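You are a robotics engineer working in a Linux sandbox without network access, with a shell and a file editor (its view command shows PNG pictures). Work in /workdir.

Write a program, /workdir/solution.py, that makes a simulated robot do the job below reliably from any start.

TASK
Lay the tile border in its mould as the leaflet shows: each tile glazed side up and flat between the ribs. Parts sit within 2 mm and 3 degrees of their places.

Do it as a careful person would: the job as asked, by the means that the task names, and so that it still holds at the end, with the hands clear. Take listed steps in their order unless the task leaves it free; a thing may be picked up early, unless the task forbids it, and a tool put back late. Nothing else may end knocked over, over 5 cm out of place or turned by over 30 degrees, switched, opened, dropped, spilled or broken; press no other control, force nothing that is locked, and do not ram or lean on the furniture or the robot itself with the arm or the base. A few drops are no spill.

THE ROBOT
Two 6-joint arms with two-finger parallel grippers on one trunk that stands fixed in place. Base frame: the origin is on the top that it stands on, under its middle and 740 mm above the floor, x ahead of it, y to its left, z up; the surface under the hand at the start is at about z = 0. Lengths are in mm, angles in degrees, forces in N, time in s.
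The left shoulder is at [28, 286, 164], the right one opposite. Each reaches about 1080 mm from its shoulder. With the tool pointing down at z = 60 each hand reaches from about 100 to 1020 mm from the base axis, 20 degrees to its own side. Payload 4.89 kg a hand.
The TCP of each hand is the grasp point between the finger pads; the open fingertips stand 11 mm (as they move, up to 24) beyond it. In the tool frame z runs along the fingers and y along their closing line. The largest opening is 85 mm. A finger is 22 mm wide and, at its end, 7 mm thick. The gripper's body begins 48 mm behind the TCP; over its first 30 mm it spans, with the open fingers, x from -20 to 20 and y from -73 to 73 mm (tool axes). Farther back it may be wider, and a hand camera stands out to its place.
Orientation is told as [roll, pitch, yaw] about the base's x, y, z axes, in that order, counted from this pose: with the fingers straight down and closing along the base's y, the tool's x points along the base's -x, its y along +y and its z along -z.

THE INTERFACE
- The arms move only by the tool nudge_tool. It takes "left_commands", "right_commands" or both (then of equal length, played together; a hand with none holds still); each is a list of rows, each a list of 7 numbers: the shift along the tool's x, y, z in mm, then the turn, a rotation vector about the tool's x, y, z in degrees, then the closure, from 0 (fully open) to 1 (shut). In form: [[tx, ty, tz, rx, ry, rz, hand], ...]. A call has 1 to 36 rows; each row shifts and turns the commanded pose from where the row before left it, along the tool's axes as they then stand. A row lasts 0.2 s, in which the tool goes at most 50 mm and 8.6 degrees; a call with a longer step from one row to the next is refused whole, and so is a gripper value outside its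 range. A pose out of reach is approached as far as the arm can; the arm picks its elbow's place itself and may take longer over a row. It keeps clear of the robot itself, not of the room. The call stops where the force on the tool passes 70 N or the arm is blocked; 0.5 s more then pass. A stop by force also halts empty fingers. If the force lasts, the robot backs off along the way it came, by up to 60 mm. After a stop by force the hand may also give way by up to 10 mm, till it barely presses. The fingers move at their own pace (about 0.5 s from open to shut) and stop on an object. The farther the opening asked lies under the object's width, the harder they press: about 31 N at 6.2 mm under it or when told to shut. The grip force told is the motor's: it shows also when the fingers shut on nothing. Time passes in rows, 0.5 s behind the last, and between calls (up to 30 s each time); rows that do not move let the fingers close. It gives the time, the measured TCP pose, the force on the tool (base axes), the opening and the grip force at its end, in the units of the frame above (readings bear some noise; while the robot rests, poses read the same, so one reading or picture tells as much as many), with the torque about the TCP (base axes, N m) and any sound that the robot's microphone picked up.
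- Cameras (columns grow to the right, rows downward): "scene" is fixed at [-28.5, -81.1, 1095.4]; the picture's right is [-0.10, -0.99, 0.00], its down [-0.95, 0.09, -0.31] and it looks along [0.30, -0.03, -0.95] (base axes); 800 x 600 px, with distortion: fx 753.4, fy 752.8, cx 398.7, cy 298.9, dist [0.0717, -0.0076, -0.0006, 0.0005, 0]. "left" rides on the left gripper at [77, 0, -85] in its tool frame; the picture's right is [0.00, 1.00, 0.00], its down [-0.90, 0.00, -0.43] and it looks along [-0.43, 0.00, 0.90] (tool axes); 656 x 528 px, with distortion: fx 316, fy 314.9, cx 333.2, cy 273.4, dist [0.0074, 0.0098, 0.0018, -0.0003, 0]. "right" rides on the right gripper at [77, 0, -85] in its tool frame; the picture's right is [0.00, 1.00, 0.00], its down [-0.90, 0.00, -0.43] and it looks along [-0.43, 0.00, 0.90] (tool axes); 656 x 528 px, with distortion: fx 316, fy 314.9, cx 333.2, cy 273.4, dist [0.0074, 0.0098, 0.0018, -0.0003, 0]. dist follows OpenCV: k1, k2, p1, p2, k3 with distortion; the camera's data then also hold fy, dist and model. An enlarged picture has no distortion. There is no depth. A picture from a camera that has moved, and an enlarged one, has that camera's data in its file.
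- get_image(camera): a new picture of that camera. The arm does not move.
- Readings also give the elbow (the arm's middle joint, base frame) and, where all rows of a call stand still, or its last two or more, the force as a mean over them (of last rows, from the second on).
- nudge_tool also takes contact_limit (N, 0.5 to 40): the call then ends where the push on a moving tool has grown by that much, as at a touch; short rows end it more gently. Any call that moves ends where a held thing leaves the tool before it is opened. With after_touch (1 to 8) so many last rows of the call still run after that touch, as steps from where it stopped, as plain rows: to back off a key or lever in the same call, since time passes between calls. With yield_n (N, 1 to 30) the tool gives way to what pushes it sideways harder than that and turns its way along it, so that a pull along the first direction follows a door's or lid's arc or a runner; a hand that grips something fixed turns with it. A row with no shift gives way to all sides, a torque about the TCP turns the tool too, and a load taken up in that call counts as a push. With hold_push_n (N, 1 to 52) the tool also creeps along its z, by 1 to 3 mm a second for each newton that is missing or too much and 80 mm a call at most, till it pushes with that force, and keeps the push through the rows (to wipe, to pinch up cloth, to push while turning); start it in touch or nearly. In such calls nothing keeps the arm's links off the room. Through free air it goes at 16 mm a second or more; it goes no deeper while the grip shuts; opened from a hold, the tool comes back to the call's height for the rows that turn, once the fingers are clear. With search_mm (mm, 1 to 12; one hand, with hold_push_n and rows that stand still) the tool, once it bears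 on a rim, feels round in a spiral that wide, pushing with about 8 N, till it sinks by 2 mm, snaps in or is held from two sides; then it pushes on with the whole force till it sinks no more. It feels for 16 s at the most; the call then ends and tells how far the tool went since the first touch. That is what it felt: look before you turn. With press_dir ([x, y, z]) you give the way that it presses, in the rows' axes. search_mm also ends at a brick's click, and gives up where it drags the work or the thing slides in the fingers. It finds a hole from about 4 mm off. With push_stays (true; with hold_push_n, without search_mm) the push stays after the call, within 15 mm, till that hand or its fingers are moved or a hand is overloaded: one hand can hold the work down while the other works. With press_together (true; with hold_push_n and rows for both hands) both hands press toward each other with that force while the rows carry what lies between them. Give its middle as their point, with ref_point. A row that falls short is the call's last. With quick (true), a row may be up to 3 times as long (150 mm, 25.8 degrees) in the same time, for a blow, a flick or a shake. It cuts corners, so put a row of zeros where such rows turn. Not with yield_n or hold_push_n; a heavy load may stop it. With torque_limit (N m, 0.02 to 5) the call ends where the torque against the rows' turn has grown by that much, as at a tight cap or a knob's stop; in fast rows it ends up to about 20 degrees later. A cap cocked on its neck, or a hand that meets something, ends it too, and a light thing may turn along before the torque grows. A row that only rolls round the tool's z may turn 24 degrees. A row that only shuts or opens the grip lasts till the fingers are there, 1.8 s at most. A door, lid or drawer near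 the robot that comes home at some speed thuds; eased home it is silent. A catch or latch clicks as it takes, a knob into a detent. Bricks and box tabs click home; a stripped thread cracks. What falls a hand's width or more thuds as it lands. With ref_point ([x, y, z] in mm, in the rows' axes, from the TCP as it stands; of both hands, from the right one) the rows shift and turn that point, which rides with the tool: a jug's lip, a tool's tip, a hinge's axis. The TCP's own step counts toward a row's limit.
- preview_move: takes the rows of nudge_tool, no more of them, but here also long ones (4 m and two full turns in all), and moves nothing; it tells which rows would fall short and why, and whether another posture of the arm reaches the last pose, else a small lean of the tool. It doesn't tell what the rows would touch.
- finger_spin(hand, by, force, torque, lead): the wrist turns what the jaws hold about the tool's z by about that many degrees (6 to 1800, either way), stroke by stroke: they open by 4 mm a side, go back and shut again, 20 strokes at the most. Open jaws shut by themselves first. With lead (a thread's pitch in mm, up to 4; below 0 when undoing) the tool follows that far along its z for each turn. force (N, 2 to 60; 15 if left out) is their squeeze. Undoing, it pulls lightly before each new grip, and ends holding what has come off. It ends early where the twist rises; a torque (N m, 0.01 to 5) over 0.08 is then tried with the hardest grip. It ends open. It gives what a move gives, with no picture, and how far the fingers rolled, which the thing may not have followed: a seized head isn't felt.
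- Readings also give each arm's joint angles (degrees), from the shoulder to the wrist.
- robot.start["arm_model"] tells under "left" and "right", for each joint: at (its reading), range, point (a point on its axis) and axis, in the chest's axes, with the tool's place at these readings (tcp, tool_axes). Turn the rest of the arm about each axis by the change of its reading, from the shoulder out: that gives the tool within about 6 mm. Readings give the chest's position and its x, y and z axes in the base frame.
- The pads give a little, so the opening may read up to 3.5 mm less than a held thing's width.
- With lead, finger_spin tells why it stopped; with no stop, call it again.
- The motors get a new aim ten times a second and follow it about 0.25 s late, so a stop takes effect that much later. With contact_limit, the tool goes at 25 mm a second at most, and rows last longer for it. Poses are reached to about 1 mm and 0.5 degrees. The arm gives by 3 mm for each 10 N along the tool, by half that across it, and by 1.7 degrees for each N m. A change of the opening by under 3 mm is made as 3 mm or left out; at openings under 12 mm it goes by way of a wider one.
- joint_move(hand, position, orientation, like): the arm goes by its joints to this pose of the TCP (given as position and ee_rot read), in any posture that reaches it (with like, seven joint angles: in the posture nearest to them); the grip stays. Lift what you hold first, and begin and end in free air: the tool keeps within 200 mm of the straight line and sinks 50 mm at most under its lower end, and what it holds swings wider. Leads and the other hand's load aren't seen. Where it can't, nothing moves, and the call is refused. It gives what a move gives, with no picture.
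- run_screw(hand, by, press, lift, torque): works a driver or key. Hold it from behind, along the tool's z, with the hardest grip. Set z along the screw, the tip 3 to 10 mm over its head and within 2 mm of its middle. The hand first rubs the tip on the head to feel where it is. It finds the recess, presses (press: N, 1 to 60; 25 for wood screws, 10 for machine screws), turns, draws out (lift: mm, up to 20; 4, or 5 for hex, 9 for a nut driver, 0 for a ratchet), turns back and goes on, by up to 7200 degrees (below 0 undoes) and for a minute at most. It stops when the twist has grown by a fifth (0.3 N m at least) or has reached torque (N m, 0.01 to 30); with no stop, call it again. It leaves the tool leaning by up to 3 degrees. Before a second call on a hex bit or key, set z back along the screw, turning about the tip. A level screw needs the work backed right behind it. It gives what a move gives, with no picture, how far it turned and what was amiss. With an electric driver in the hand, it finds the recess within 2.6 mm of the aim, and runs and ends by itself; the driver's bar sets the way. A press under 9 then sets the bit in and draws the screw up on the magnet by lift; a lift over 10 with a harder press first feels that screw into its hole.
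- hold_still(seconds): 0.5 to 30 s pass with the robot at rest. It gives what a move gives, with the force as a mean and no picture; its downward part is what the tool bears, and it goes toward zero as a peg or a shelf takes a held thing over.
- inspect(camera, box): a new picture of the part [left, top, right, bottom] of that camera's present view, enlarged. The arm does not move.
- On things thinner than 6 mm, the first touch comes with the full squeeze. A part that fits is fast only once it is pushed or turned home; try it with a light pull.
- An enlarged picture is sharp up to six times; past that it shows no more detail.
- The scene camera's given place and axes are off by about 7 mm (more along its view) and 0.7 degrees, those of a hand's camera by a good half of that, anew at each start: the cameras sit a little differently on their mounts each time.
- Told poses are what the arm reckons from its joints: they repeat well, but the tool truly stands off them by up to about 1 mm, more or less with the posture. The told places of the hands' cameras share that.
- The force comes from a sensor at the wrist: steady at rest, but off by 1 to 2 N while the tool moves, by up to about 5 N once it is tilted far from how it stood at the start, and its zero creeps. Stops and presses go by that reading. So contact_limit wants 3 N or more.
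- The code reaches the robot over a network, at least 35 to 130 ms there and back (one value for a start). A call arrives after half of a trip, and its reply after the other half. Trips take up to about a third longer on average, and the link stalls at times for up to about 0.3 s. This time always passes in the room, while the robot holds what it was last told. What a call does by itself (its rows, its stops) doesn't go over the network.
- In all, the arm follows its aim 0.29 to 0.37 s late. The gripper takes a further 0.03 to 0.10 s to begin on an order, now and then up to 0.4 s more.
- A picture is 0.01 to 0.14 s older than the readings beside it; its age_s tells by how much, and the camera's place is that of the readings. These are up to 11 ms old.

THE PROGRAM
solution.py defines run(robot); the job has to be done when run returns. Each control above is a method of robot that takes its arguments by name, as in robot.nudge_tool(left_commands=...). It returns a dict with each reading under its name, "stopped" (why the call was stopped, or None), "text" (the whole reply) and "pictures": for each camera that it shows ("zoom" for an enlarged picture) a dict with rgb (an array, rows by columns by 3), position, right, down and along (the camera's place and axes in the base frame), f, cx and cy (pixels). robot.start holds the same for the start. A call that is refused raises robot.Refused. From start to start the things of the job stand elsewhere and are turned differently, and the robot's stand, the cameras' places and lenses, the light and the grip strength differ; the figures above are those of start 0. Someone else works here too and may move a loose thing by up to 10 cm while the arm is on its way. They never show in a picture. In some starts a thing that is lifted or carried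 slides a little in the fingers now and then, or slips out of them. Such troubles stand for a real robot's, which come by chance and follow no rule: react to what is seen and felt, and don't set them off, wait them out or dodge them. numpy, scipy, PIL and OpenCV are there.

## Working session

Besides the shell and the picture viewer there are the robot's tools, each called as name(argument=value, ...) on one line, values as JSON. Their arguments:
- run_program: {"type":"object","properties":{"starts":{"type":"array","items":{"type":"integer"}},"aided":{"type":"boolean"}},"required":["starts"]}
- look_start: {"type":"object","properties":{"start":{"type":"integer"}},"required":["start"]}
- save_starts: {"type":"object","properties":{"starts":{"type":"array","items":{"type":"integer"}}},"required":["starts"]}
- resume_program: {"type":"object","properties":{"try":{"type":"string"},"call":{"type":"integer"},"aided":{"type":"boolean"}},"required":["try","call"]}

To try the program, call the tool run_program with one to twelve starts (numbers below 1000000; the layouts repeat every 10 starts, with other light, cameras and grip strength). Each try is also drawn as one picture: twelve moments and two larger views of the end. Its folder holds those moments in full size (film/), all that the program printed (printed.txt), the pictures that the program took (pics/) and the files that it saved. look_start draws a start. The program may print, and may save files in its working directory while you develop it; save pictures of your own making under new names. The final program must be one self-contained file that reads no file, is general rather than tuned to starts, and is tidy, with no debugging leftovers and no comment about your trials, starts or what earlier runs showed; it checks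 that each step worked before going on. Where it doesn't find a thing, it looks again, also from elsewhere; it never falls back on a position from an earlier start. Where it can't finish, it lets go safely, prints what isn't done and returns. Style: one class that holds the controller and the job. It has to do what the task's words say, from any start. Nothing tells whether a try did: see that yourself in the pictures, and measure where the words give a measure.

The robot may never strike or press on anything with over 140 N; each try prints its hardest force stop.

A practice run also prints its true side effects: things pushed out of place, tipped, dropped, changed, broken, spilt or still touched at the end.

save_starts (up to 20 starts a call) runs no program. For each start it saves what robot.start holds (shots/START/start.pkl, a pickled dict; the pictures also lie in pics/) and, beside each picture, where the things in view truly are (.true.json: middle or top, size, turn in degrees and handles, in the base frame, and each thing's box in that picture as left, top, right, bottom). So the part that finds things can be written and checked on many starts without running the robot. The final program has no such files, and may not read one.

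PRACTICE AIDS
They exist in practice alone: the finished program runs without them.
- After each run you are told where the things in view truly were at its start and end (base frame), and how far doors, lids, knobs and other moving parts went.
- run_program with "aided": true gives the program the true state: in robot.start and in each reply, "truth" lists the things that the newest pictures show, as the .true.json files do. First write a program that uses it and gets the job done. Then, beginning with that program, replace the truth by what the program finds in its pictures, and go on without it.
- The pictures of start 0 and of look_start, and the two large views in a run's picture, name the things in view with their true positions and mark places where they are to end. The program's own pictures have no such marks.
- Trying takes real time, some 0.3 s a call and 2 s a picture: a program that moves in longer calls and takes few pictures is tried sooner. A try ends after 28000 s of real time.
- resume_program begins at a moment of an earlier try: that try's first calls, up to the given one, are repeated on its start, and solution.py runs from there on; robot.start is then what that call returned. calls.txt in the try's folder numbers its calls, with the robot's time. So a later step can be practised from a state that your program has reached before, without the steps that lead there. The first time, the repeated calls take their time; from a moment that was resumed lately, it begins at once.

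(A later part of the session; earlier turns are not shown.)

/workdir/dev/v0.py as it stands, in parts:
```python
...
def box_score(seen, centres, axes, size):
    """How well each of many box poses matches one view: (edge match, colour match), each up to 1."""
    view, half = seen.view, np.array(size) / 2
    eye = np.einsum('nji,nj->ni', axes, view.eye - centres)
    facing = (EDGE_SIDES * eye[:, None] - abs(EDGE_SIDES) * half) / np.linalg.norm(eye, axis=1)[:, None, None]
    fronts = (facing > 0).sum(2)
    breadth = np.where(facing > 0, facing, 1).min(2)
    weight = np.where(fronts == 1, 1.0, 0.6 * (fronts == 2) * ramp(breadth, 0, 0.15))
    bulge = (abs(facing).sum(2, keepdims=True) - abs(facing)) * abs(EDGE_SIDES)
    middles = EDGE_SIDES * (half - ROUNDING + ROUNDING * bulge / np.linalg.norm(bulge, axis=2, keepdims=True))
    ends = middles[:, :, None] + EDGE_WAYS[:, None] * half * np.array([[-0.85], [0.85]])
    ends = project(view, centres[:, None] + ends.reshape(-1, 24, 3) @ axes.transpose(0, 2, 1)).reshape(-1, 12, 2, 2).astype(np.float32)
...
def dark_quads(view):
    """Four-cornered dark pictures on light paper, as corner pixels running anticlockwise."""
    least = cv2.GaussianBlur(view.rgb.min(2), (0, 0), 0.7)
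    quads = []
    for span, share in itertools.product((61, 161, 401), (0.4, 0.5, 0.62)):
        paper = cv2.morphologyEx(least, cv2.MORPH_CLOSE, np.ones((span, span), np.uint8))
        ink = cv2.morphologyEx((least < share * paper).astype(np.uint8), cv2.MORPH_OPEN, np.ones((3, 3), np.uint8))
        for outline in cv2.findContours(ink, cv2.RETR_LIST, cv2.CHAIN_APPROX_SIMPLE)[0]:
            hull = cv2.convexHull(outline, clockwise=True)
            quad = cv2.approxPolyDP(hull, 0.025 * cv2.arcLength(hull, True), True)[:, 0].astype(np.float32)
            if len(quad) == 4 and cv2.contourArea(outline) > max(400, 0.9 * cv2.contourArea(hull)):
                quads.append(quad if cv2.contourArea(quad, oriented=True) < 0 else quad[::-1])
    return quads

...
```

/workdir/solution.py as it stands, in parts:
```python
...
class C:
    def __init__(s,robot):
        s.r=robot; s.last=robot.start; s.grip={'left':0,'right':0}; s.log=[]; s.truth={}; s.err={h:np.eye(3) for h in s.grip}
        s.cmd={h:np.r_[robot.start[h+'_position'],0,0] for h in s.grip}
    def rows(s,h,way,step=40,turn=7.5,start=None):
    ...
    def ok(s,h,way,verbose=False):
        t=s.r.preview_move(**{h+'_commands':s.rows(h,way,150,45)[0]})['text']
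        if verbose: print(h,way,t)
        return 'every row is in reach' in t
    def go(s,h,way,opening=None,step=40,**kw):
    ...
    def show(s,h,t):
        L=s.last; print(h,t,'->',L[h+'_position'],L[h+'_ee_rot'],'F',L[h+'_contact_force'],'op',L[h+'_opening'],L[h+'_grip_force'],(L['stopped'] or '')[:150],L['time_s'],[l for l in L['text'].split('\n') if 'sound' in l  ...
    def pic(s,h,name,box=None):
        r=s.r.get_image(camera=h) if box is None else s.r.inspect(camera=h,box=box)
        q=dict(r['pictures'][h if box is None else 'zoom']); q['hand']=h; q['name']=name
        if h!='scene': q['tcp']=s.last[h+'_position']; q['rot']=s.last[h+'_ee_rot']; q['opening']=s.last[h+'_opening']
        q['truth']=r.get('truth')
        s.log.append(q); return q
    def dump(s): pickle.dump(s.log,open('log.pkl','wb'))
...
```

```bash
cd /workdir && cat > final.py <<'E'
"""Lay a tile border in its mould as the leaflet shows.

Each hand's camera is first calibrated on the mould's ribs. The ribs give the cells, the leaflet
their glazes. The tiles are then found, laid row by row, pressed home and checked.

Lengths are in mm and angles in degrees. A pose is [x, y, z, roll, pitch, yaw] of the TCP. The
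mould is [x, y, z, yaw] of the middle of its floor; u runs along it, v away from its blue strip.
"""
import itertools
from types import SimpleNamespace as Record

import cv2
import numpy as np
from scipy.optimize import least_squares
from scipy.spatial.transform import Rotation

# The mould. Each hand's heights are shifted so that the floor, as it feels it, lies at FLOOR.
FLOOR, PLATE_THICKNESS = 19.0, 10.0
PLATE = np.array([[-138, -72], [138, -72], [138, 60], [-138, 60]], np.float32)
FLOOR_TINT = np.array([0.88, 1.0, 1.12])
STRIP_V = -63.4
PITCH, UNITS, ROW = 26.0, 10, 52.0
RIB_HEIGHT, RIB_FOOT, RIB_CREST = 4.0, 1.05, 0.25
ALL_CUTS = [(row, k) for row in (1, -1) for k in range(UNITS + 1)]

# The tiles. Their z axis points out of the glazed face.
LENGTH, THICKNESS, JOINT, ROUNDING = 49.0, 12.0, 3.0, 1.5
HUES = {'red': (7, 11), 'brown': (27.5, 8.5), 'yellow': (45.5, 9), 'green': (77, 18)}
GLAZES = list(HUES) + ['black']
MAT = FLOOR - PLATE_THICKNESS
LAID_TOP = FLOOR + THICKNESS

# The hands.
DOWN = np.diag([-1.0, 1.0, -1.0])
FULL_OPENING, PRESS_OPENING = 85.0, 24.0
CAMERA = np.array([77.0, 0.0, -85.0])
WRIST_LENGTH, WRIST_NEAREST = 260.0, 243.0
STANDOFF, TRAVEL_HEIGHT, CARRY_LEVEL = 58.0, 95.0, LAID_TOP + 7.0
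CLOSE_UP = [170, 130, 498, 394]

UP = np.array([0.0, 0.0, 1.0])
CORNERS = np.array(list(itertools.product((-1.0, 1.0), repeat=3)))
EDGES = [(axis, signs) for axis in range(3) for signs in itertools.product((-1.0, 1.0), repeat=2)]
EDGE_SIDES = np.array([np.insert(signs, axis, 0.0) for axis, signs in EDGES])
EDGE_WAYS = np.eye(3)[[axis for axis, _ in EDGES]]
FACE_SPOTS = np.array([[x, y, 1] for x in (-0.75, -0.3, 0.3, 0.75) for y in (-0.85, -0.3, 0.3, 0.85)])


# ---------------------------------------------------------------- geometry

def turn(roll=0.0, pitch=0.0, yaw=0.0):
    return Rotation.from_euler('xyz', [roll, pitch, yaw], degrees=True).as_matrix()


def wrap(angle, period=360.0):
    return (angle + period / 2) % period - period / 2


def ramp(value, zero, one):
    return np.clip((value - zero) / (one - zero), 0, 1)


def apart(a, b):
    """The level distance between two points."""
    return float(np.hypot(a[0] - b[0], a[1] - b[1]))


def tool_axes(pose):
    return turn(*pose[3:]) @ DOWN


def pose_of(position, axes):
    return np.r_[position, Rotation.from_matrix(axes @ DOWN).as_euler('xyz', degrees=True)]


def upright(point, z, yaw):
    return np.array([point[0], point[1], z, 0.0, 0.0, yaw])


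def at_height(pose, z):
    return np.r_[pose[:2], z, pose[3:]]


def backed(pose, distance):
    """The pose drawn back along the fingers."""
    return np.r_[pose[:3] - distance * tool_axes(pose)[:, 2], pose[3:]]


def gaze(target, distance, lean, yaw):
    """The pose whose camera has the target in the free middle of its picture."""
    line = turn(pitch=-12) @ UP
    return np.r_[target - turn(0, lean, yaw) @ DOWN @ (CAMERA + distance * line), 0, lean, yaw]


def on_mould(mould, uvz):
    return mould[:3] + np.asarray(uvz, float) @ turn(yaw=mould[3]).T


def corners(box):
    return box.centre + (CORNERS * box.size / 2) @ box.axes.T


def tilt(tile):
    return np.degrees(np.arccos(np.clip(tile.axes[2, 2], -1, 1)))


def heading(tile):
    return np.degrees(np.arctan2(-tile.axes[0, 1], tile.axes[1, 1]))


def kind(tile):
    return tile.glaze, tile.size[0]


def clearance(points, boxes):
    """How far each point lies outside the nearest box; below zero inside one."""
    nearest = np.full(points.shape[:-1], np.inf)
    for box in boxes:
        beyond = abs((points - box.centre) @ box.axes) - box.size / 2
        nearest = np.minimum(nearest, np.linalg.norm(np.maximum(beyond, 0), axis=-1) + np.minimum(beyond.max(-1), 0))
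    return nearest


def tip_reach(opening):
    """How far the fingertips stand beyond the TCP."""
    return float(np.interp(opening, [25, 42.5, 49, 59, 68.5, 85], [23.9, 22.2, 21.2, 19.3, 16.8, 11.0]))


def gripper_parts(opening):
    """Pads, links and body in the tool's frame, each as the corners of a convex solid."""
    tip, inner = tip_reach(opening), opening / 2

    def slab(x, y0, y1, z):
        return [[side * x, y, z] for side in (-1, 1) for y in (y0, y1)]

    pad = slab(11, inner, inner + 7, tip) + slab(11, inner, inner + 9, tip - 38)
    link = slab(8, inner + 4, inner + 13, tip - 9) + slab(16, inner + 6, inner + 30, tip - 38) + slab(21, 24, 73, -56)
    body = slab(21, -73, 73, -54) + slab(38, -73, 73, -70)
    return [np.array(part) * [1, side, 1] for part in (pad, link) for side in (-1, 1)] + [np.array(body)]


def hand_outline(opening):
    """Points on the hand, its camera and its wrist that could meet something first, in the tool's frame."""
    parts = gripper_parts(opening)
    pads = [(a + b) / 2 for pad in parts[:2] for a, b in itertools.combinations(pad[:4], 2)]
    pads += [point - rise * UP for pad in parts[:2] for point in pad[:4] for rise in (5, 10, 20)]
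    behind = np.vstack([CAMERA + CORNERS * [25, 25, 15], CORNERS * [45, 45, 50] - 150 * UP])
    return np.vstack(parts + pads + [behind])


# ---------------------------------------------------------------- pictures

def make_view(picture, pose, opening, hand):
    """A picture as a pinhole view in balanced colours, with the hand's own fingers masked."""
    rgb, f = np.ascontiguousarray(picture['rgb']), picture['f']
    frame = np.full(rgb.shape[:2], 255, np.uint8)
    if picture.get('dist') is not None:
        lens, pinhole = (np.array([[f, 0, picture['cx']], [0, fy, picture['cy']], [0, 0, 1]])
                         for fy in (picture.get('fy', f), f))
        rgb, frame = (cv2.undistort(image, lens, np.array(picture['dist'], float), None, pinhole) for image in (rgb, frame))
    axes = Rotation.from_matrix(np.stack([picture['right'], picture['down'], picture['along']], 1)).as_matrix()
    view = Record(rgb=(rgb * hand.gains).astype(np.float32), f=f, middle=np.array([picture['cx'], picture['cy']]),
                  told=(picture['position'] - hand.shift, axes), pose=pose, slopes={},
                  frame=cv2.erode(frame, np.ones((5, 5), np.uint8), borderValue=0) == 255)
    set_mount(view, hand.mount)
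    parts = [pose[:3] + part @ tool_axes(pose).T for part in gripper_parts(opening)]
    view.sight = view.frame & ~cover(view, parts, int(f / 100 * (0.5 if hand.calibrated else 8)))
    view.white = max(np.percentile(view.rgb.max(2)[view.sight], 85), 1.0)
    view.glaze = glaze_maps(cv2.GaussianBlur(view.rgb, (0, 0), 0.8), view.white)
    red, green, blue = np.log(view.rgb + 0.12 * view.white).transpose(2, 0, 1)
    view.tones = np.dstack([(red + green + blue) / 3, 2 * (red - green), 2 * (green - blue)]).astype(np.float32)
    return view


def set_mount(view, mount):
    """Correct the camera's told place by a shift and a rotation vector in its own axes."""
    position, axes = view.told
    view.eye = position + axes @ mount[:3]
    view.axes = axes @ Rotation.from_rotvec(mount[3:], degrees=True).as_matrix()


def project(view, points):
    local = (points - view.eye) @ view.axes
    return local[..., :2] / np.maximum(local[..., 2:], 5.0) * view.f + view.middle


def onto_level(view, pixels, z):
    rays = np.c_[(pixels - view.middle) / view.f, np.ones(len(pixels))] @ view.axes.T
    return view.eye + rays * (z - view.eye[2]) / np.minimum(rays[:, 2:], -0.05)


def sample(image, pixels):
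    """The image's values at the pixels; zero outside it."""
    image = image.astype(np.float32, copy=False)
    rows = pixels.reshape(-1, pixels.shape[-2], 2).astype(np.float32)
    parts = [cv2.remap(image, rows[i:i + 30000], None, cv2.INTER_LINEAR) for i in range(0, len(rows), 30000)]
    return np.concatenate(parts).reshape(pixels.shape[:-1] + image.shape[2:])


def cover(view, solids, grow=0):
    """The pixels that convex solids take up."""
    mask = np.zeros(view.frame.shape, np.uint8)
    for points in solids:
        cv2.fillConvexPoly(mask, cv2.convexHull(np.round(project(view, points).clip(-4000, 4000)).astype(np.int32)), 1)
    return cv2.dilate(mask, np.ones((2 * grow + 1,) * 2, np.uint8)) > 0


def glaze_maps(rgb, white):
    """For each glaze, how much each pixel looks like it, from 0 to 1."""
    hue, vivid, value = cv2.split(cv2.cvtColor((rgb / white).astype(np.float32), cv2.COLOR_RGB2HSV))
    coloured = ramp(vivid * value / (value + 0.04), 0.19, 0.31)
    maps = {name: coloured * ramp(abs(wrap(hue - middle)), span + 3, span - 3) for name, (middle, span) in HUES.items()}
    bluish = ramp((rgb[..., 2] - rgb[..., 0]) / (rgb[..., 2] + 5), 0.05, 0.18)
    maps['black'] = ramp(value + 0.2 * bluish, 0.5, 0.32) * ramp(vivid * value, 0.13, 0.07)
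    return maps


# ---------------------------------------------------------------- the mould

def rib_spots(cuts):
    """Points on the ribs' feet, five for each cross rib first, and the direction across the rib at each."""
    spots = [[(k - UNITS / 2) * PITCH, row * v, 0, 1, 0, 0] for row, k in cuts for v in (8, 17, 26, 35, 44)]
    spots += [[(k + part - UNITS / 2) * PITCH, v, 0, 0, 1, 0]
              for v in (-ROW, 0, ROW) for k in range(UNITS) for part in (0.3, 0.7)]
    return np.hsplit(np.array(spots, float), 2)


def rib_outline(view, mould, ribs):
    """Where the ribs should show: middle, half width, direction across, and one mm along."""
    spots, across = ribs
    points = [spots, spots + across[:, [1, 0, 2]]]
    points += [spots + side * width * across + z * UP
               for side in (-1, 1) for width, z in ((RIB_FOOT, 0), (RIB_CREST, RIB_HEIGHT))]
    pixels = project(view, on_mould(mould, np.stack(points)))
    along = pixels[1] - pixels[0]
    normal = along[:, ::-1] * [1, -1] / np.linalg.norm(along, axis=1, keepdims=True)
    offsets = ((pixels[2:] - pixels[0]) * normal).sum(-1)
    low, high = offsets.min(0)[:, None], offsets.max(0)[:, None]
    return pixels[0] + normal * (low + high) / 2, (high - low) / 2, normal, along


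def measure_ribs(view, mould, ribs, reach, sight):
    """The light ridges that lie within reach of where the ribs should show."""
    middle, half, normal, along = rib_outline(view, mould, ribs)
    scale = np.linalg.norm(along, axis=1, keepdims=True)
    steps, gap = np.linspace(-reach, reach, 41) * scale, np.maximum(0.8, 0.3 * scale)
    grey = cv2.GaussianBlur(np.log(view.rgb.mean(2) + 10), (0, 0), 0.7)

    def level(offset):
        line = middle[:, None] + normal[:, None] * (steps + offset)[..., None]
        return np.mean([sample(grey, line + k * along[:, None]) for k in (-3, -1.5, 0, 1.5, 3)], 0)

    rise, fall = level(gap - half) - level(-gap - half), level(half - gap) - level(half + gap)
    weaker = np.minimum(rise, fall)
    best = np.arange(len(middle)), (weaker + 0.25 * (rise + fall)).argmax(1)
    seen = sample(sight, middle) > 0.99
    return Record(pixels=middle + normal * steps[best][:, None], weights=normal / scale,
                  seen=seen, good=seen & (weaker[best] > 0.06))


def rib_errors(view, mould, ribs, found):
    return ((rib_outline(view, mould, ribs)[0] - found.pixels) * found.weights).sum(1)


def fit_mould(view, mould, cuts, sight, reaches, stiffness):
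    """The mould moved onto the ribs in one view, with the rib points that were seen and that matched."""
    ribs, start = rib_spots(cuts), mould

    def errors(pose):
        error = rib_errors(view, pose, ribs, found)[found.good]
        return np.r_[error / np.hypot(1, 4 * error / reach), (pose - start) * stiffness]

    for reach in reaches:
        found = measure_ribs(view, mould, ribs, reach, sight)
        mould = least_squares(errors, mould).x
    matched = found.good & (abs(rib_errors(view, mould, ribs, found)) < 0.7)
    return Record(mould=mould, seen=found.seen, matched=matched, share=matched.sum() / max(found.seen.sum(), 10))


def find_mould(view, cuts):
    """The fit that matches the most ribs among those begun from anything like the blue strip, or None."""
    red, green, blue = view.rgb.transpose(2, 0, 1)
    vivid = (blue - red > 0.42 * blue + 4) & (blue > 1.2 * green) & view.sight
    count, labels = cv2.connectedComponents(vivid.astype(np.uint8))
    fits = []
    for label in np.flatnonzero(np.bincount(labels[vivid], minlength=count) > 40):
        points = onto_level(view, np.argwhere(labels == label)[:, ::-1], FLOOR)[:, :2].astype(np.float32)
        centre, size, _ = cv2.minAreaRect(points)
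        if 62 < max(size) < 100 and 4 < min(size) < 18:
            along = np.linalg.eigh(np.cov(points.T))[1][:, 1]
            for x, y in (along, -along):
                guess = np.r_[centre + STRIP_V * np.array([y, -x]), FLOOR, np.degrees(np.arctan2(y, x))]
                fits.append(fit_mould(view, guess, cuts, view.sight, (9, 6, 3, 1.5), [0.01, 0.01, 0.01, 0.05]))
    return max(fits, key=lambda fit: fit.matched.sum(), default=None)


def calibrate(views, fits, cuts, floor):
    """The camera's mount and the mould's pose that agree with all views, and the error that is left."""
    ribs, moulds = rib_spots(cuts), [fit.mould for fit in fits]
    state = np.r_[np.zeros(6), moulds[0][[0, 1, 3]]]

    def errors(x):
        parts = [0.1 * x[:3], 1.5 * x[3:6]]
        for view, found in zip(views, founds):
            set_mount(view, x[:6])
            parts.append(rib_errors(view, np.insert(x[6:], 2, floor), ribs, found)[found.good])
        return np.concatenate(parts)

    for _ in range(3):
        founds = [measure_ribs(view, mould, ribs, 1.5, view.sight) for view, mould in zip(views, moulds)]
        for view, mould, found in zip(views, moulds, founds):
            found.good &= abs(rib_errors(view, mould, ribs, found)) < 0.8
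        state = least_squares(errors, state).x
        error = np.median(abs(errors(state)))
        moulds = [np.insert(state[6:], 2, floor)] * len(views)
    return state[:6], moulds[0], error


def present_cuts(fits):
    """The cross ribs that the fits of ALL_CUTS really met."""
    seen, matched = (sum(getattr(fit, name)[:5 * len(ALL_CUTS)].reshape(-1, 5).sum(1) for fit in fits)
                     for name in ('seen', 'matched'))
    return [cut for cut, met in zip(ALL_CUTS, matched > 0.45 * seen) if met or cut[1] in (0, UNITS)]


def cells_between(cuts):
    """The cells in the leaflet's order: the far row, then the row by the strip, each from left to right."""
    cells = []
    for row in (1, -1):
        marks = sorted(k for r, k in cuts if r == row)
        cells += [Record(u=(a + b - UNITS) / 2 * PITCH, v=row * ROW / 2, glaze=None, laid=False,
                         size=np.array([(b - a) * PITCH - JOINT, LENGTH, THICKNESS]))
                  for a, b in zip(marks, marks[1:])]
    return cells


# ---------------------------------------------------------------- the leaflet

def dark_quads(view):
    """Four-cornered dark pictures on light paper, as corner pixels running anticlockwise."""
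    least = cv2.GaussianBlur(view.rgb.min(2), (0, 0), 0.7)
    quads = []
    for span, share in itertools.product((61, 161), (0.4, 0.5, 0.62)):
        paper = cv2.morphologyEx(least, cv2.MORPH_CLOSE, np.ones((span, span), np.uint8))
        ink = cv2.morphologyEx((least < share * paper).astype(np.uint8), cv2.MORPH_OPEN, np.ones((3, 3), np.uint8))
        for outline in cv2.findContours(ink, cv2.RETR_LIST, cv2.CHAIN_APPROX_SIMPLE)[0]:
            hull = cv2.convexHull(outline)
            quad = cv2.approxPolyDP(hull, 0.025 * cv2.arcLength(hull, True), True)[:, 0].astype(np.float32)
            if len(quad) == 4 and cv2.contourArea(outline) > max(800, 0.9 * cv2.contourArea(hull)):
                quads.append(quad if cv2.contourArea(quad, oriented=True) < 0 else quad[::-1])
    return quads


def read_panel(view, quad, cells):
    """How sure it is that the quad shows the finished border, and the glaze that it gives each cell."""
    warp = cv2.getPerspectiveTransform(PLATE, quad)

    def patch(u, v, du, dv):
        grid = [[u + a * du, v + b * dv] for a, b in itertools.product(np.linspace(-1, 1, 7), repeat=2)]
        return sample(view.rgb, cv2.perspectiveTransform(np.array([grid]), warp))

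    red, _, blue = np.array([patch(0, STRIP_V + dv, 25, 1.5)[0].mean(0) for dv in (-3, 0, 3)]).T
    if ((blue - red) / (blue + 5)).max() < 0.3:
        return 0.0, []
    white = max(np.median([patch(u, 0, 3, 50).max(2) for u in (-146, 146)]), 1.0)
    shares = [[share.mean() for share in glaze_maps(patch(cell.u, cell.v, cell.size[0] / 2 - 6, 15), white).values()]
              for cell in cells]
    glazes, ranked = [GLAZES[k] for k in np.argmax(shares, 1)], np.sort(shares, 1)
    return (ranked[:, -1] - ranked[:, -2]).min() * (len(set(glazes)) > 2), glazes


def read_pattern(view, cells):
    readings = [read_panel(view, np.roll(quad, k, 0), cells) for quad in dark_quads(view) for k in range(4)]
    return max(readings, default=(0.0, []))


# ---------------------------------------------------------------- the tiles

def evidence(view, colour, near, blur):
    """A view's slopes and a glaze map, smoothed by blur mm at the distance of a point."""
    scale = view.f / max((near - view.eye) @ view.axes[:, 2], 40.0)
    sigma = 0.7 * 1.25 ** max(round(np.log(blur * scale / 0.7) / np.log(1.25)), 0)
    if sigma not in view.slopes:
        tones = cv2.GaussianBlur(view.tones, (0, 0), sigma)
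        sight = cv2.erode(view.sight.astype(np.float32), np.ones((2 * int(sigma / 2) + 1,) * 2))[..., None]
        view.slopes[sigma] = [np.dstack([cv2.Sobel(tones, -1, dx, 1 - dx, ksize=1, scale=1.25 * np.hypot(sigma, 0.8)) * sight,
                                         sight]) for dx in (1, 0)]
    return Record(view=view, slopes=view.slopes[sigma], margin=1.5 * scale + sigma,
                  colour=cv2.GaussianBlur(colour, (0, 0), sigma / 2))


def box_score(seen, centres, axes, size):
    """How well each of many poses of a tile matches one view: by its edges, and by its glaze."""
    view, half = seen.view, size / 2 - 0.15
    eye = np.einsum('nji,nj->ni', axes, view.eye - centres)
    facing = (EDGE_SIDES * eye[:, None] - abs(EDGE_SIDES) * half) / np.linalg.norm(eye, axis=1)[:, None, None]
    fronts = (facing > 0).sum(2)
    weight = np.where(fronts == 1, 1.0, 0.6 * (fronts == 2) * ramp(np.where(facing > 0, facing, 1).min(2), 0, 0.15))

    def pixels(local):
        return project(view, centres[:, None] + local @ axes.transpose(0, 2, 1)).astype(np.float32)

    bulge = (abs(facing).sum(2, keepdims=True) - abs(facing)) * abs(EDGE_SIDES)
    middles = EDGE_SIDES * (half - ROUNDING + ROUNDING * bulge / np.linalg.norm(bulge, axis=2, keepdims=True))
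    starts = pixels(middles - 0.85 * half * EDGE_WAYS)
    runs = pixels(middles + 0.85 * half * EDGE_WAYS) - starts
    length = np.linalg.norm(runs, axis=2) + 1e-6
    normal = runs[..., ::-1] * np.float32([1, -1]) / length[..., None]
    normal *= np.sign(((starts - pixels(np.zeros((1, 3)))) * normal).sum(2, keepdims=True))

    shown = weight > 0
    points = starts[shown][:, None] + runs[shown][:, None] * np.linspace(0, 1, 8, dtype=np.float32)[:, None]
    normal = normal[shown][:, None]
    across, down = (sample(slopes, points) for slopes in seen.slopes)
    slope = (across[..., :3] * normal[..., :1] + down[..., :3] * normal[..., 1:]).reshape(-1, 2, 4, 3).mean(2)
    strength = np.linalg.norm(slope, axis=2)
    edge, rim = np.zeros((2,) + weight.shape)
    edge[shown] = (strength / (strength + 0.3)).mean(1) + 0.3 * (1 - across[..., 3].mean(1))
    rim[shown] = sample(seen.colour, points + normal * seen.margin).mean(1)
    face = sample(seen.colour, pixels(FACE_SPOTS * half * np.where(UP > 0, np.sign(eye), 1)[:, None])).mean(1)
    return (np.average(edge, 1, weight * length), face - np.average(rim, 1, length * (fronts == 1)))


def fit_tile(views, colours, guess, spread, count=400, solids=()):
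    """The pose near a guess that matches the views best and stays out of the solids.

    spread is how far it may shift along and turn about the base's axes. The search keeps several
    poses alive and shakes them less and less, in ever sharper pictures.
    """
    rng, spread = np.random.default_rng(0), np.array(spread, float)
    inner = np.vstack([CORNERS, EDGE_SIDES, np.zeros(3)]) * (guess.size / 2 - ROUNDING)

    def poses(x):
        tipped, spun = (Rotation.from_rotvec(x[:, 3:] * mask, degrees=True) for mask in (1 - UP, UP))
        return guess.centre + x[:, :3], (tipped * spun).as_matrix() @ guess.axes

    def scores(x):
        centres, axes = poses(x)
        edge, colour = np.mean([box_score(seen, centres, axes, guess.size) for seen in layers], 0)
        sunk = np.maximum(-clearance(centres[:, None] + inner @ axes.transpose(0, 2, 1), solids).min(1), 0)
        return edge + 0.6 * colour - 0.03 * sunk, edge, colour

    kept, width = np.vstack([np.zeros(6), rng.uniform(-1, 1, (count, 6)) * spread]), max(count // 100, 8)
    for blur in (2.5, 1.2, 0.6, 0.3):
        layers = [evidence(view, colour, guess.centre, blur) for view, colour in zip(views, colours)]
        unlike = []
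        for x in kept[np.argsort(-scores(kept)[0])]:
            if len(unlike) < width and all(abs((x - other) / [1, 1, 1, 3, 3, 3]).max() > blur for other in unlike):
                unlike.append(x)
        kept, width = np.array(unlike), max(width // 2, 2)
        for step in np.geomspace(1.3, 0.25, 4 if spread[3] == 0 else 8):
            shake = rng.normal(size=(len(kept), 40, 6)) * blur * step * [1, 1, 1, 2.5, 2.5, 2]
            shake *= rng.random(shake.shape) < 0.7
            shake[:, 0] = 0
            brood = np.clip(kept[:, None] + shake, -spread, spread)
            kept = brood[np.arange(len(kept)), scores(brood.reshape(-1, 6))[0].reshape(len(kept), -1).argmax(1)]
    score, edge, colour = scores(kept)
    best = score.argmax()
    centres, axes = poses(kept)
    return Record(centre=centres[best], axes=axes[best], size=guess.size, glaze=guess.glaze,
                  score=score[best], edge=edge[best], colour=colour[best])


def glaze_share(view, tile):
    """How much of the tile's glazed face shows its glaze."""
    face = tile.centre + (FACE_SPOTS * tile.size / 2) @ tile.axes.T
    return float(sample(view.glaze[tile.glaze] * view.sight, project(view, face)).mean())


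def fit_resting(views, colours, glaze, widths, point, solids, any_pose):
    """The tile at a point: flat on the mat or, with any_pose, however it has come to rest."""
    solids = [box for box in solids if apart(box.centre, point) < 60 + box.size.max() / 2]
    fits = []
    for width in widths:
        guess = Record(centre=np.r_[point[:2], MAT + THICKNESS / 2], axes=np.eye(3), glaze=glaze,
                       size=np.array([width, LENGTH, THICKNESS]))
        fits.append(fit_tile(views, colours, guess, (18, 18, 0, 0, 0, 92), 1000, solids))
        if any_pose:
            guess.centre[2] = FLOOR + 4
            others = [fit_tile(views, colours, guess, (20, 20, 20, lean, lean, 92), 3000, solids) for lean in (12, 55, 100)]
            fits += [other for other in others if other.score > fits[-1].score + 0.03]
    return max(fits, key=lambda fit: fit.score)


def find_tiles(views, wanted, middle, reach, known, solids, any_pose):
    """The tiles of the wanted kinds within reach (x, y) of a point, other than the known ones."""
    grid = np.stack(np.meshgrid(*(np.arange(c - r, c + r, 3.0) for c, r in zip(middle, reach)), [FLOOR + 4]), -1)[:, :, 0]
    pixels = [project(view, grid) for view in views]
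    seen = [sample(view.sight, at) for view, at in zip(views, pixels)]
    found = []
    for glaze in GLAZES:
        widths = sorted({width for name, width in wanted if name == glaze})
        untried = np.full(grid.shape[:2], bool(widths))
        for _ in range(8 + 2 * len(wanted)):
            others = [corners(tile) for tile in known + found if tile.glaze == glaze]
            free = [view.sight & ~cover(view, others, 1) for view in views]
            votes = sum(sample(view.glaze[glaze] * mask, at) for view, mask, at in zip(views, free, pixels))
            votes = (votes / np.maximum(sum(seen), 1.5)).astype(np.float32)
            votes = (cv2.GaussianBlur(votes, (0, 0), 3) - cv2.blur(votes, (35, 35))) * untried
            if votes.max() < 0.15:
                break
            point = grid[np.unravel_index(votes.argmax(), votes.shape)]
            untried &= np.linalg.norm(grid - point, axis=2) > 22
            around = point + CORNERS * [15, 15, 0]
            using = [k for k, view in enumerate(views) if sample(view.sight, project(view, around)).min() > 0.5]
            if len(using) < 2:
                continue
            colours = [np.where(free[k], views[k].glaze[glaze], 0.3 * views[k].glaze[glaze]) for k in using]
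            tile = fit_resting([views[k] for k in using], colours, glaze, widths, point, solids + known + found, any_pose)
            if tile.edge > 0.36 and tile.colour > 0.3 and tile.score > 0.7:
                found.append(tile)
    return found


# ---------------------------------------------------------------- the job

class TileLayer:
    """Drives the two arms, one at a time, and lays the border."""

    def __init__(self, robot):
        self.robot, self.reading = robot, robot.start
        self.hands = [Record(name=name, side=side, opening=FULL_OPENING, shift=np.zeros(3), mount=np.zeros(6),
                             gains=np.ones(3), calibrated=False, jaw_offsets=[], holding=False,
                             base=np.add(robot.start['chest position'], robot.start['arm_model'][name]['point'][0]))
                      for name, side in (('right', -1), ('left', 1))]
        for hand in self.hands:
            hand.aim = self.pose(hand)
        self.active = None
        self.mould, self.cuts, self.cells = None, ALL_CUTS, []
        self.loose, self.mat = [], None
        self.rng = np.random.default_rng(0)

    # ------------------------------------------------------------ moving

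    def pose(self, hand):
        return np.r_[self.reading[hand.name + '_position'] - hand.shift, self.reading[hand.name + '_ee_rot']]

    def gap(self, hand):
        return self.reading[hand.name + '_opening']

    def rows(self, hand, way, step, swing):
        """The rows that lead from the hand's present aim through the poses of a way."""
        rows = []
        for start, goal in zip([hand.aim] + way, way):
            change = goal - start
            count = int(np.ceil(max(1, np.linalg.norm(change[:3]) / step, abs(change[3:]).sum() / swing)))
            poses = np.linspace(start, goal, count + 1)
            for a, b in zip(poses, poses[1:]):
                back = tool_axes(a).T
                twist = Rotation.from_matrix(back @ tool_axes(b)).as_rotvec(degrees=True)
                rows.append(np.r_[back @ (b - a)[:3], twist, 1 - hand.opening / FULL_OPENING].tolist())
        return rows

    def reachable(self, hand, way):
        try:
            reply = self.robot.preview_move(**{hand.name + '_commands': self.rows(hand, way, 150, 45)})
        except self.robot.Refused:
            return False
        return 'every row is in reach' in reply['text']

    def move(self, hand, way, opening=None, step=40, **options):
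        """Follow a way of poses; tell whether the hand came to its end without a stop."""
        if opening is not None:
            hand.opening = min(opening, FULL_OPENING)
        rows = self.rows(hand, way, step, 8)
        for first in range(0, len(rows), 36):
            self.reading = self.robot.nudge_tool(**{hand.name + '_commands': rows[first:first + 36]}, **options)
            if self.reading['stopped']:
                break
        error = self.pose(hand) - way[-1]
        # Rows add up from the commanded pose, which no reading tells: small errors are mostly tracking noise.
        hand.aim = self.pose(hand) - (0 if self.reading['stopped'] else np.clip(0.6 * error, -0.35, 0.35))
        return not self.reading['stopped'] and np.linalg.norm(error[:3]) < 2.5

    def set_jaws(self, hand, opening):
        self.move(hand, [hand.aim], opening)

    def feel(self, hand, way):
        """Follow a way slowly; tell whether the hand came to its end without touching anything."""
        return self.move(hand, way, step=4, contact_limit=4)

    def way_to(self, hand, goal, height=TRAVEL_HEIGHT):
        """Up, across and down to a goal; the hand turns only well clear of its arm's base."""
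        def clear(pose):
            outward = pose[:2] - hand.base[:2]
            return np.r_[hand.base[:2] + outward * max(1, 265 / np.linalg.norm(outward)), pose[2:]]

        start, end = (at_height(pose, max(pose[2], height)) for pose in (hand.aim, goal))
        way = [hand.aim]
        for pose in (start, clear(start), clear(end), end, goal):
            if abs(pose - way[-1]).max() > 0.01:
                way.append(pose)
        return way[1:] or way

    def go(self, hand, goal, opening=None):
        self.move(hand, self.way_to(hand, goal), opening)
        return np.linalg.norm((self.pose(hand) - goal)[:3]) < 2.5 or self.move(hand, self.way_to(hand, goal))

    def park(self, hand):
        self.move(hand, self.way_to(hand, upright([400, hand.side * 330], 330, 0), 150))

    def use(self, hand):
        """Clear the way for one hand by parking the other."""
        if self.active not in (None, hand):
            self.park(self.active)
        self.active = hand

    def hands_by_nearness(self, point):
        return sorted(self.hands, key=lambda hand: -hand.side * (point[1] - self.mould[1] / 2))

    # ------------------------------------------------------------ looking

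    def look(self, hand, box=None):
        if box is None:
            picture = self.robot.get_image(camera=hand.name)['pictures'][hand.name]
        else:
            picture = self.robot.inspect(camera=hand.name, box=box)['pictures']['zoom']
        return make_view(picture, self.pose(hand), self.gap(hand), hand)

    def look_from(self, hand, poses):
        """A view from the first of the poses that the hand reaches, or None."""
        self.use(hand)
        for pose in poses:
            if self.reachable(hand, self.way_to(hand, pose)) and self.go(hand, pose, FULL_OPENING):
                return self.look(hand)
        return None

    def look_around(self, hand, point, distance):
        """Views of a point from three sides."""
        target, twist = np.r_[point[:2], FLOOR], self.rng.uniform(-12, 12)
        views = [self.look_from(hand, [gaze(target, distance, lean, yaw + twist) for lean in leans])
                 for yaw, leans in ((90, (-15, 0, 15, 30)), (0, (5, 20, 35)), (-90, (-15, 0, 15, 30)))]
        return [view for view in views if view]

    # ------------------------------------------------------------ what is where

    def in_cell(self, cell):
        """The tile of a cell as it lies once laid."""
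        return Record(centre=on_mould(self.mould, [cell.u, cell.v, THICKNESS / 2]), axes=turn(yaw=self.mould[3]),
                      size=cell.size, glaze=cell.glaze)

    def laid(self):
        return [self.in_cell(cell) for cell in self.cells if cell.laid]

    def plate(self):
        return Record(centre=on_mould(self.mould, [*PLATE.mean(0), -PLATE_THICKNESS]), axes=turn(yaw=self.mould[3]),
                      size=np.r_[np.ptp(PLATE, axis=0), 2 * PLATE_THICKNESS])

    def obstacles(self, but=None):
        ribs = Record(centre=self.mould[:3], axes=turn(yaw=self.mould[3]),
                      size=np.array([UNITS * PITCH + 2, 2 * ROW + 2, 2 * RIB_HEIGHT]))
        return [self.plate(), ribs] + self.laid() + [tile for tile in self.loose if tile is not but]

    def missing(self):
        """The kinds of tile that the empty cells want and that aren't known to lie anywhere."""
        wanted = [kind(cell) for cell in self.cells if not cell.laid]
        for tile in self.loose:
            if kind(tile) in wanted:
                wanted.remove(kind(tile))
        return wanted

    def forget(self, tile):
        self.loose = [other for other in self.loose if other is not tile]

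    def sight_mould(self, hand):
        """Search the table for the mould."""
        for x, y in ((330, 60), (330, -150), (330, 270), (450, 0), (400, 400), (400, -300)):
            view = self.look_from(hand, [np.array([x, hand.side * y, 330, 0, 10, 0])])
            fit = view and find_mould(view, self.cuts)
            laid = sum(cell.laid for cell in self.cells) / max(len(self.cells), 1)
            if fit and fit.share > 0.5 - 0.35 * laid:
                return np.r_[fit.mould[:2], FLOOR, fit.mould[3]]
        return None

    def calibrate_hand(self, hand, mould):
        """Find how the hand's camera sits, and the mould as this hand meets it, by views and a touch."""
        hand.mount, hand.shift, hand.gains, hand.calibrated = np.zeros(6), np.zeros(3), np.ones(3), False
        hand.aim = self.pose(hand)
        across = wrap(mould[3] + 90, 180) + 90
        views, fits = [], []
        for u, z, yaw in ((0, 170, -90), (0, 100, -180), (0, 100, 0), (-80, 80, 0), (80, 80, 0)):
            view = self.look_from(hand, [upright(on_mould(mould, [u, 0, 0]), z, across + yaw)])
            fit = view and find_mould(view, ALL_CUTS)
            if fit and fit.share > 0.5:
                views.append(view)
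                fits.append(fit)
        if len(views) < 3 or np.ptp([view.pose[5] for view in views]) < 80:
            return False
        cuts = present_cuts(fits)
        cells = cells_between(cuts)
        _, mould, error = calibrate(views, fits, cuts, FLOOR)
        if error > 0.35 or max(cell.size[0] for cell in cells) > LENGTH:
            return False

        wide = min(cells, key=lambda cell: abs(cell.u) - 10 * cell.size[0])
        spot = upright(on_mould(mould, [wide.u, wide.v, 0]), FLOOR + tip_reach(PRESS_OPENING), across)
        self.go(hand, backed(spot, 25), PRESS_OPENING)
        floor = self.touch(hand, backed(spot, -25))
        self.move(hand, [at_height(hand.aim, TRAVEL_HEIGHT)])
        if floor is None:
            return False
        for view in views:
            set_mount(view, np.zeros(6))
        hand.mount, mould, _ = calibrate(views, fits, cuts, floor)

        middles = on_mould(mould, [[cell.u, cell.v, 0] for cell in cells])
        tint = np.median([rgb / rgb[1] for view in views for rgb in sample(view.rgb * view.sight[..., None], project(view, middles))
                          if rgb[1] > 5], 0)
        if self.mould is None:
            self.mould, self.cuts, self.cells = np.r_[mould[:2], FLOOR, mould[3]], cuts, cells
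        hand.gains, hand.shift, hand.calibrated = FLOOR_TINT / tint, (mould - self.mould)[:3], True
        hand.shift[:2] *= np.linalg.norm(hand.shift[:2]) < 4
        hand.aim[:3] -= hand.shift
        self.mould[:2] = mould[:2] - hand.shift[:2]
        return True

    def touch(self, hand, deepest):
        """Press the fingertips lightly on what is below, and give its height, or None."""
        if self.feel(hand, [deepest]):
            return None
        self.move(hand, [hand.aim] * 5, hold_push_n=6)
        return self.pose(hand)[2] - tip_reach(self.gap(hand))

    def read_leaflet(self):
        """Give each cell its glaze from the leaflet's picture of the finished border."""
        for y, x in ((430, 390), (260, 390), (590, 380), (60, 390), (350, 330), (510, 330)):
            for hand in self.hands:
                view = self.look_from(hand, [np.array([x, hand.side * y, 315, 0, lean, 0]) for lean in (-25, -15)])
                sure, glazes = read_pattern(view, self.cells) if view else (0, [])
                if sure > 0.5:
                    for cell, glaze in zip(self.cells, glazes):
                        cell.glaze = glaze
                    return True
        return False

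    def scan(self, hand, point, distance, any_pose):
        """Look at the place around a point for tiles that are missing."""
        views = self.look_around(hand, point, distance)
        if len(views) > 1:
            self.loose += find_tiles(views, self.missing(), point[:2], (0.6 * distance, 0.7 * distance),
                                     self.laid() + self.loose, [self.plate()], any_pose)

    def survey(self, hand, any_pose=False):
        """Look over the hand's side of the mould."""
        self.scan(hand, self.mould[:2] + [15, hand.side * 215], 330, any_pose)

    def search(self, point=None):
        """Look for the missing tiles: first about a point, then farther and farther around the mould."""
        places = [] if point is None else [(point[:2], 220), (point[:2], 300)]
        places += [(self.mould[:2] + offset, 300) for offset in ([0, 0], [0, 230], [0, -230], [130, 150], [130, -150],
                                                                 [40, 380], [40, -380])]
        for place, distance in places:
            if self.missing():
                self.scan(self.hands_by_nearness(place)[0], place, distance, True)

    def free_spots(self, tile):
        """Places on the mat to set a tile down, the roomy and near ones first."""
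        low, high = self.mat.min(0), self.mat.max(0)
        spots = np.array([[x, y, MAT + THICKNESS / 2] for x in np.arange(low[0], high[0], 8) for y in np.arange(low[1], high[1], 8)
                          if cv2.pointPolygonTest(self.mat, (float(x), float(y)), True) > 12])
        room = clearance(spots, self.obstacles(tile))
        merit = np.minimum(room, 52) - 0.06 * np.linalg.norm(spots - tile.centre, axis=1)
        merit -= sum(np.maximum(285 - np.linalg.norm(spots[:, :2] - hand.base[:2], axis=1), 0) for hand in self.hands)
        chosen = []
        for spot in spots[np.argsort(-merit)]:
            if len(chosen) < 6 and all(apart(spot, other) > 25 for other in chosen):
                chosen.append(spot)
        return chosen

    # ------------------------------------------------------------ planning grips

    def has_room(self, pose, grip, obstacles, ground):
        """Whether the hand can come in open, along its fingers, and shut at this pose."""
        wide = hand_outline(grip.opening)
        local = np.vstack([hand_outline(grip.width), hand_outline((grip.width + grip.opening) / 2)]
                          + [wide - back * UP for back in (0, 8, 16, 30)])
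        points = pose[:3] + local @ tool_axes(pose).T
        return points[:, 2].min() > ground + 1.2 and clearance(points, obstacles).min() > 1.0

    def grip_pose(self, tile, grip):
        return pose_of(tile.centre + tile.axes @ grip.offset, tile.axes @ grip.axes)

    def strain(self, hand, pose):
        """How awkward a pose is: the wrist near the arm's base, the camera turned far round."""
        wrist = apart(backed(pose, WRIST_LENGTH), hand.base)
        return 3 * max(WRIST_NEAREST + 8 - wrist, 0) + 0.04 * abs(pose[5] - 70) + 0.5 * max(abs(pose[5]) - 115, 0)

    def grips(self, hand, tile):
        """The grips for which there is room, each as deep as it can be. A square one can lay the tile."""
        obstacles = [box for box in self.obstacles(tile) if apart(box.centre, tile.centre) < 300]
        ground = min(MAT, corners(tile)[:, 2].min() + 0.5)
        grips = []
        for axis, sign in itertools.product((1, 0), (1, -1)):
            closing, width = sign * tile.axes[:, axis], tile.size[axis]
            if abs(closing[2]) > 0.7:
                continue
            plumb = closing * closing[2] - UP
            plumb /= np.linalg.norm(plumb)
            ways = [Rotation.from_rotvec(lean * closing, degrees=True).apply(plumb) for lean in (15, -15, 25, -25, 35, -35, 50, -50)]
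            for way in ways + ([] if tilt(tile) < 3 else [plumb]) + ([-tile.axes[:, 2]] if tilt(tile) < 55 else []):
                axes = np.stack([np.cross(closing, way), closing, way], 1)
                aligned = way @ tile.axes[:, 2] < -0.9999
                for depth, aside, play in itertools.product((3, 2, 1, 0, -1, -2), (0, 6, -6), (17, 9)):
                    grip = Record(axes=tile.axes.T @ axes, width=width, opening=width + play, depth=depth,
                                  offset=tile.axes.T @ axes @ [aside, 0, depth - tip_reach(width)],
                                  square=aligned and width == LENGTH and aside == 0 and depth >= 0)
                    pose = self.grip_pose(tile, grip)
                    if self.has_room(pose, grip, obstacles, ground):
                        grip.cost = (self.strain(hand, pose) + 0.3 * np.degrees(np.arccos(-way[2])) + 3 * (3 - depth)
                                     + abs(aside) + 3 * (play < 17) + 4 * (width < LENGTH) - 40 * grip.square)
                        grips.append(grip)
                        break
        return sorted(grips, key=lambda grip: grip.cost)

    def can_work_at(self, hand, pose):
        """Whether the hand reaches a pose from above with something to spare."""
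        inward = hand.base[:2] - pose[:2]
        spare = pose + np.r_[7 * inward / np.linalg.norm(inward), -4, 0, 0, 0]
        return (apart(backed(pose, WRIST_LENGTH), hand.base) > WRIST_NEAREST - 15
                and self.reachable(hand, self.way_to(hand, backed(pose, STANDOFF)) + [pose, spare]))

    def laying_yaw(self, hand, cell):
        """The yaw at which the hand reaches a cell, best with its camera over the empty cells, or None."""
        for yaw in (wrap(self.mould[3] + 180), wrap(self.mould[3])):
            if self.can_work_at(hand, upright(self.in_cell(cell).centre, LAID_TOP + 14, yaw)):
                return yaw
        return None

    def landing(self, hand, tile, grip):
        """Where a tile in this grip can be set down flat, or at least a quarter turn nearer to flat."""
        faces = [np.eye(3)]
        if tilt(tile) > 120:
            faces += [Rotation.from_rotvec(quarter * grip.axes[:, 1], degrees=True).as_matrix() for quarter in (90, -90)]
        obstacles, now, options = self.obstacles(tile), self.grip_pose(tile, grip), []
        for face, spot, twist in itertools.product(faces, self.free_spots(tile), (0, 45, -45, 90, -90)):
            axes = turn(yaw=wrap(now[5] + twist) - pose_of(spot, face @ grip.axes)[5]) @ face
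            rest = Record(centre=np.r_[spot[:2], MAT + abs(axes[2]) @ tile.size / 2], axes=axes, size=tile.size, glaze=tile.glaze)
            pose = self.grip_pose(rest, grip)
            if (tool_axes(pose)[2, 2] < -0.4 and clearance(corners(rest), obstacles).min() > 4
                    and self.has_room(pose, grip, obstacles, MAT - 3)):
                options.append((self.strain(hand, pose) + 0.3 * len(options) + 0.03 * abs(twist), pose, rest))
        options.sort(key=lambda option: option[0])
        return next(((pose, rest) for _, pose, rest in options[:6] if self.can_work_at(hand, pose)), None)

    # ------------------------------------------------------------ handling tiles

    def refind(self, tile, point=None):
        """Give up what was known of a tile's place and look for it."""
        self.forget(tile)
        self.search(tile.centre if point is None else point)

    def let_go(self, hand, opening):
        self.set_jaws(hand, opening)
        hand.holding = False

    def pick(self, hand, tile, grip):
        """Check a tile from close by and grip it. Give where its middle is in the tool's frame, or None."""
        if not self.go(hand, backed(self.grip_pose(tile, grip), STANDOFF), grip.opening):
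            return None
        view = self.look(hand, CLOSE_UP)
        same = [corners(other) for other in self.laid() if other.glaze == tile.glaze]
        colour = view.glaze[tile.glaze] * np.where(cover(view, same) & ~cover(view, [corners(tile)]), 0.3, 1).astype(np.float32)
        fit = fit_tile([view], [colour], tile, (8, 8, 0, 0, 0, 10))
        if fit.edge < 0.33 or fit.score < 0.55 or apart(fit.centre, tile.centre) > 5:
            self.refind(tile)
            return None
        tile.centre, tile.axes = fit.centre, fit.axes
        pose = self.grip_pose(tile, grip)
        self.move(hand, [backed(pose, 30)])
        self.feel(hand, [backed(pose, 8)]) and self.feel(hand, [pose])
        if np.linalg.norm((self.pose(hand) - pose)[:3]) < 2.5:
            self.set_jaws(hand, grip.width - 9)
            hand.holding = abs(self.gap(hand) - grip.width) < 3
            if hand.holding:
                self.forget(tile)
                now = self.pose(hand)
                return (tile.centre - now[:3]) @ tool_axes(now) * [1, 0, 1]
            self.let_go(hand, grip.opening)
        self.move(hand, [backed(hand.aim, STANDOFF)])
        self.refind(tile)
        return None

    def carry(self, hand, tile, grip, goal, over):
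        """Carry the held tile low, just clear of all else, to above a goal; look for it if it slips out."""
        level = max([CARRY_LEVEL] + [corners(other)[:, 2].max() + 7 for other in self.loose])
        start = hand.aim
        lifted = at_height(start, start[2] + max(level - corners(tile)[:, 2].min(), 15))
        above = at_height(goal, goal[2] + level - over)
        if tilt(tile) > 10:
            lifted[2] += 8
        self.move(hand, [lifted] + self.way_to(Record(aim=lifted, base=hand.base), above, 0), step=30)
        if self.gap(hand) > grip.width - 4:
            return True
        hand.holding = False
        here = self.pose(hand)[:2]
        self.search(here + (start[:2] - here) * min(1, 45 / max(apart(start, here), 1)))
        return False

    def set_down(self, hand, tile, grip, pose, rest):
        if self.carry(hand, tile, grip, pose, MAT):
            self.feel(hand, [at_height(pose, pose[2] - 12)])
            self.let_go(hand, grip.opening)
            self.move(hand, [backed(hand.aim, STANDOFF)])
            self.loose.append(rest)

    def shift(self, tile):
        """Move a tile that can't be laid from where it lies to a free spot; tell whether that could be tried."""
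        for hand in self.hands_by_nearness(tile.centre):
            self.use(hand)
            for grip in self.grips(hand, tile)[:20]:
                landing = self.can_work_at(hand, self.grip_pose(tile, grip)) and self.landing(hand, tile, grip)
                if landing:
                    if self.pick(hand, tile, grip) is not None:
                        self.set_down(hand, tile, grip, *landing)
                    return True
        return False

    def track_mould(self, view, held=()):
        """Bring the mould's pose up to date from a near view; tell whether it is still about there."""
        sight = view.sight & ~cover(view, [corners(tile) for tile in self.laid() + self.loose + list(held)], 2)
        fit = fit_mould(view, self.mould, self.cuts, sight, (4, 2, 1.2), [0.5, 0.5, 3, 3])
        if fit.matched.sum() >= 6 and fit.share > 0.5:
            self.mould = np.r_[fit.mould[:2], FLOOR, fit.mould[3]]
        return fit.seen.sum() < 10 or fit.share > 0.35

    def see_held(self, hand, view, tile, offset):
        """The held tile as the view shows it, or None if it doesn't sit squarely in the jaws any more."""
        axes = tool_axes(view.pose)
        held = Record(centre=view.pose[:3] + axes @ offset, axes=axes @ DOWN, size=tile.size, glaze=tile.glaze)
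        whole = Record(**{**vars(view), 'sight': view.frame, 'slopes': {}})
        fit = fit_tile([whole], [view.glaze[tile.glaze]], held, (8, 8, 8, 0, 0, 0))
        forward, sideways, down = (fit.centre - held.centre) @ axes
        # The depth is poorly seen, so a shift forward counts as the slide down that would look the same.
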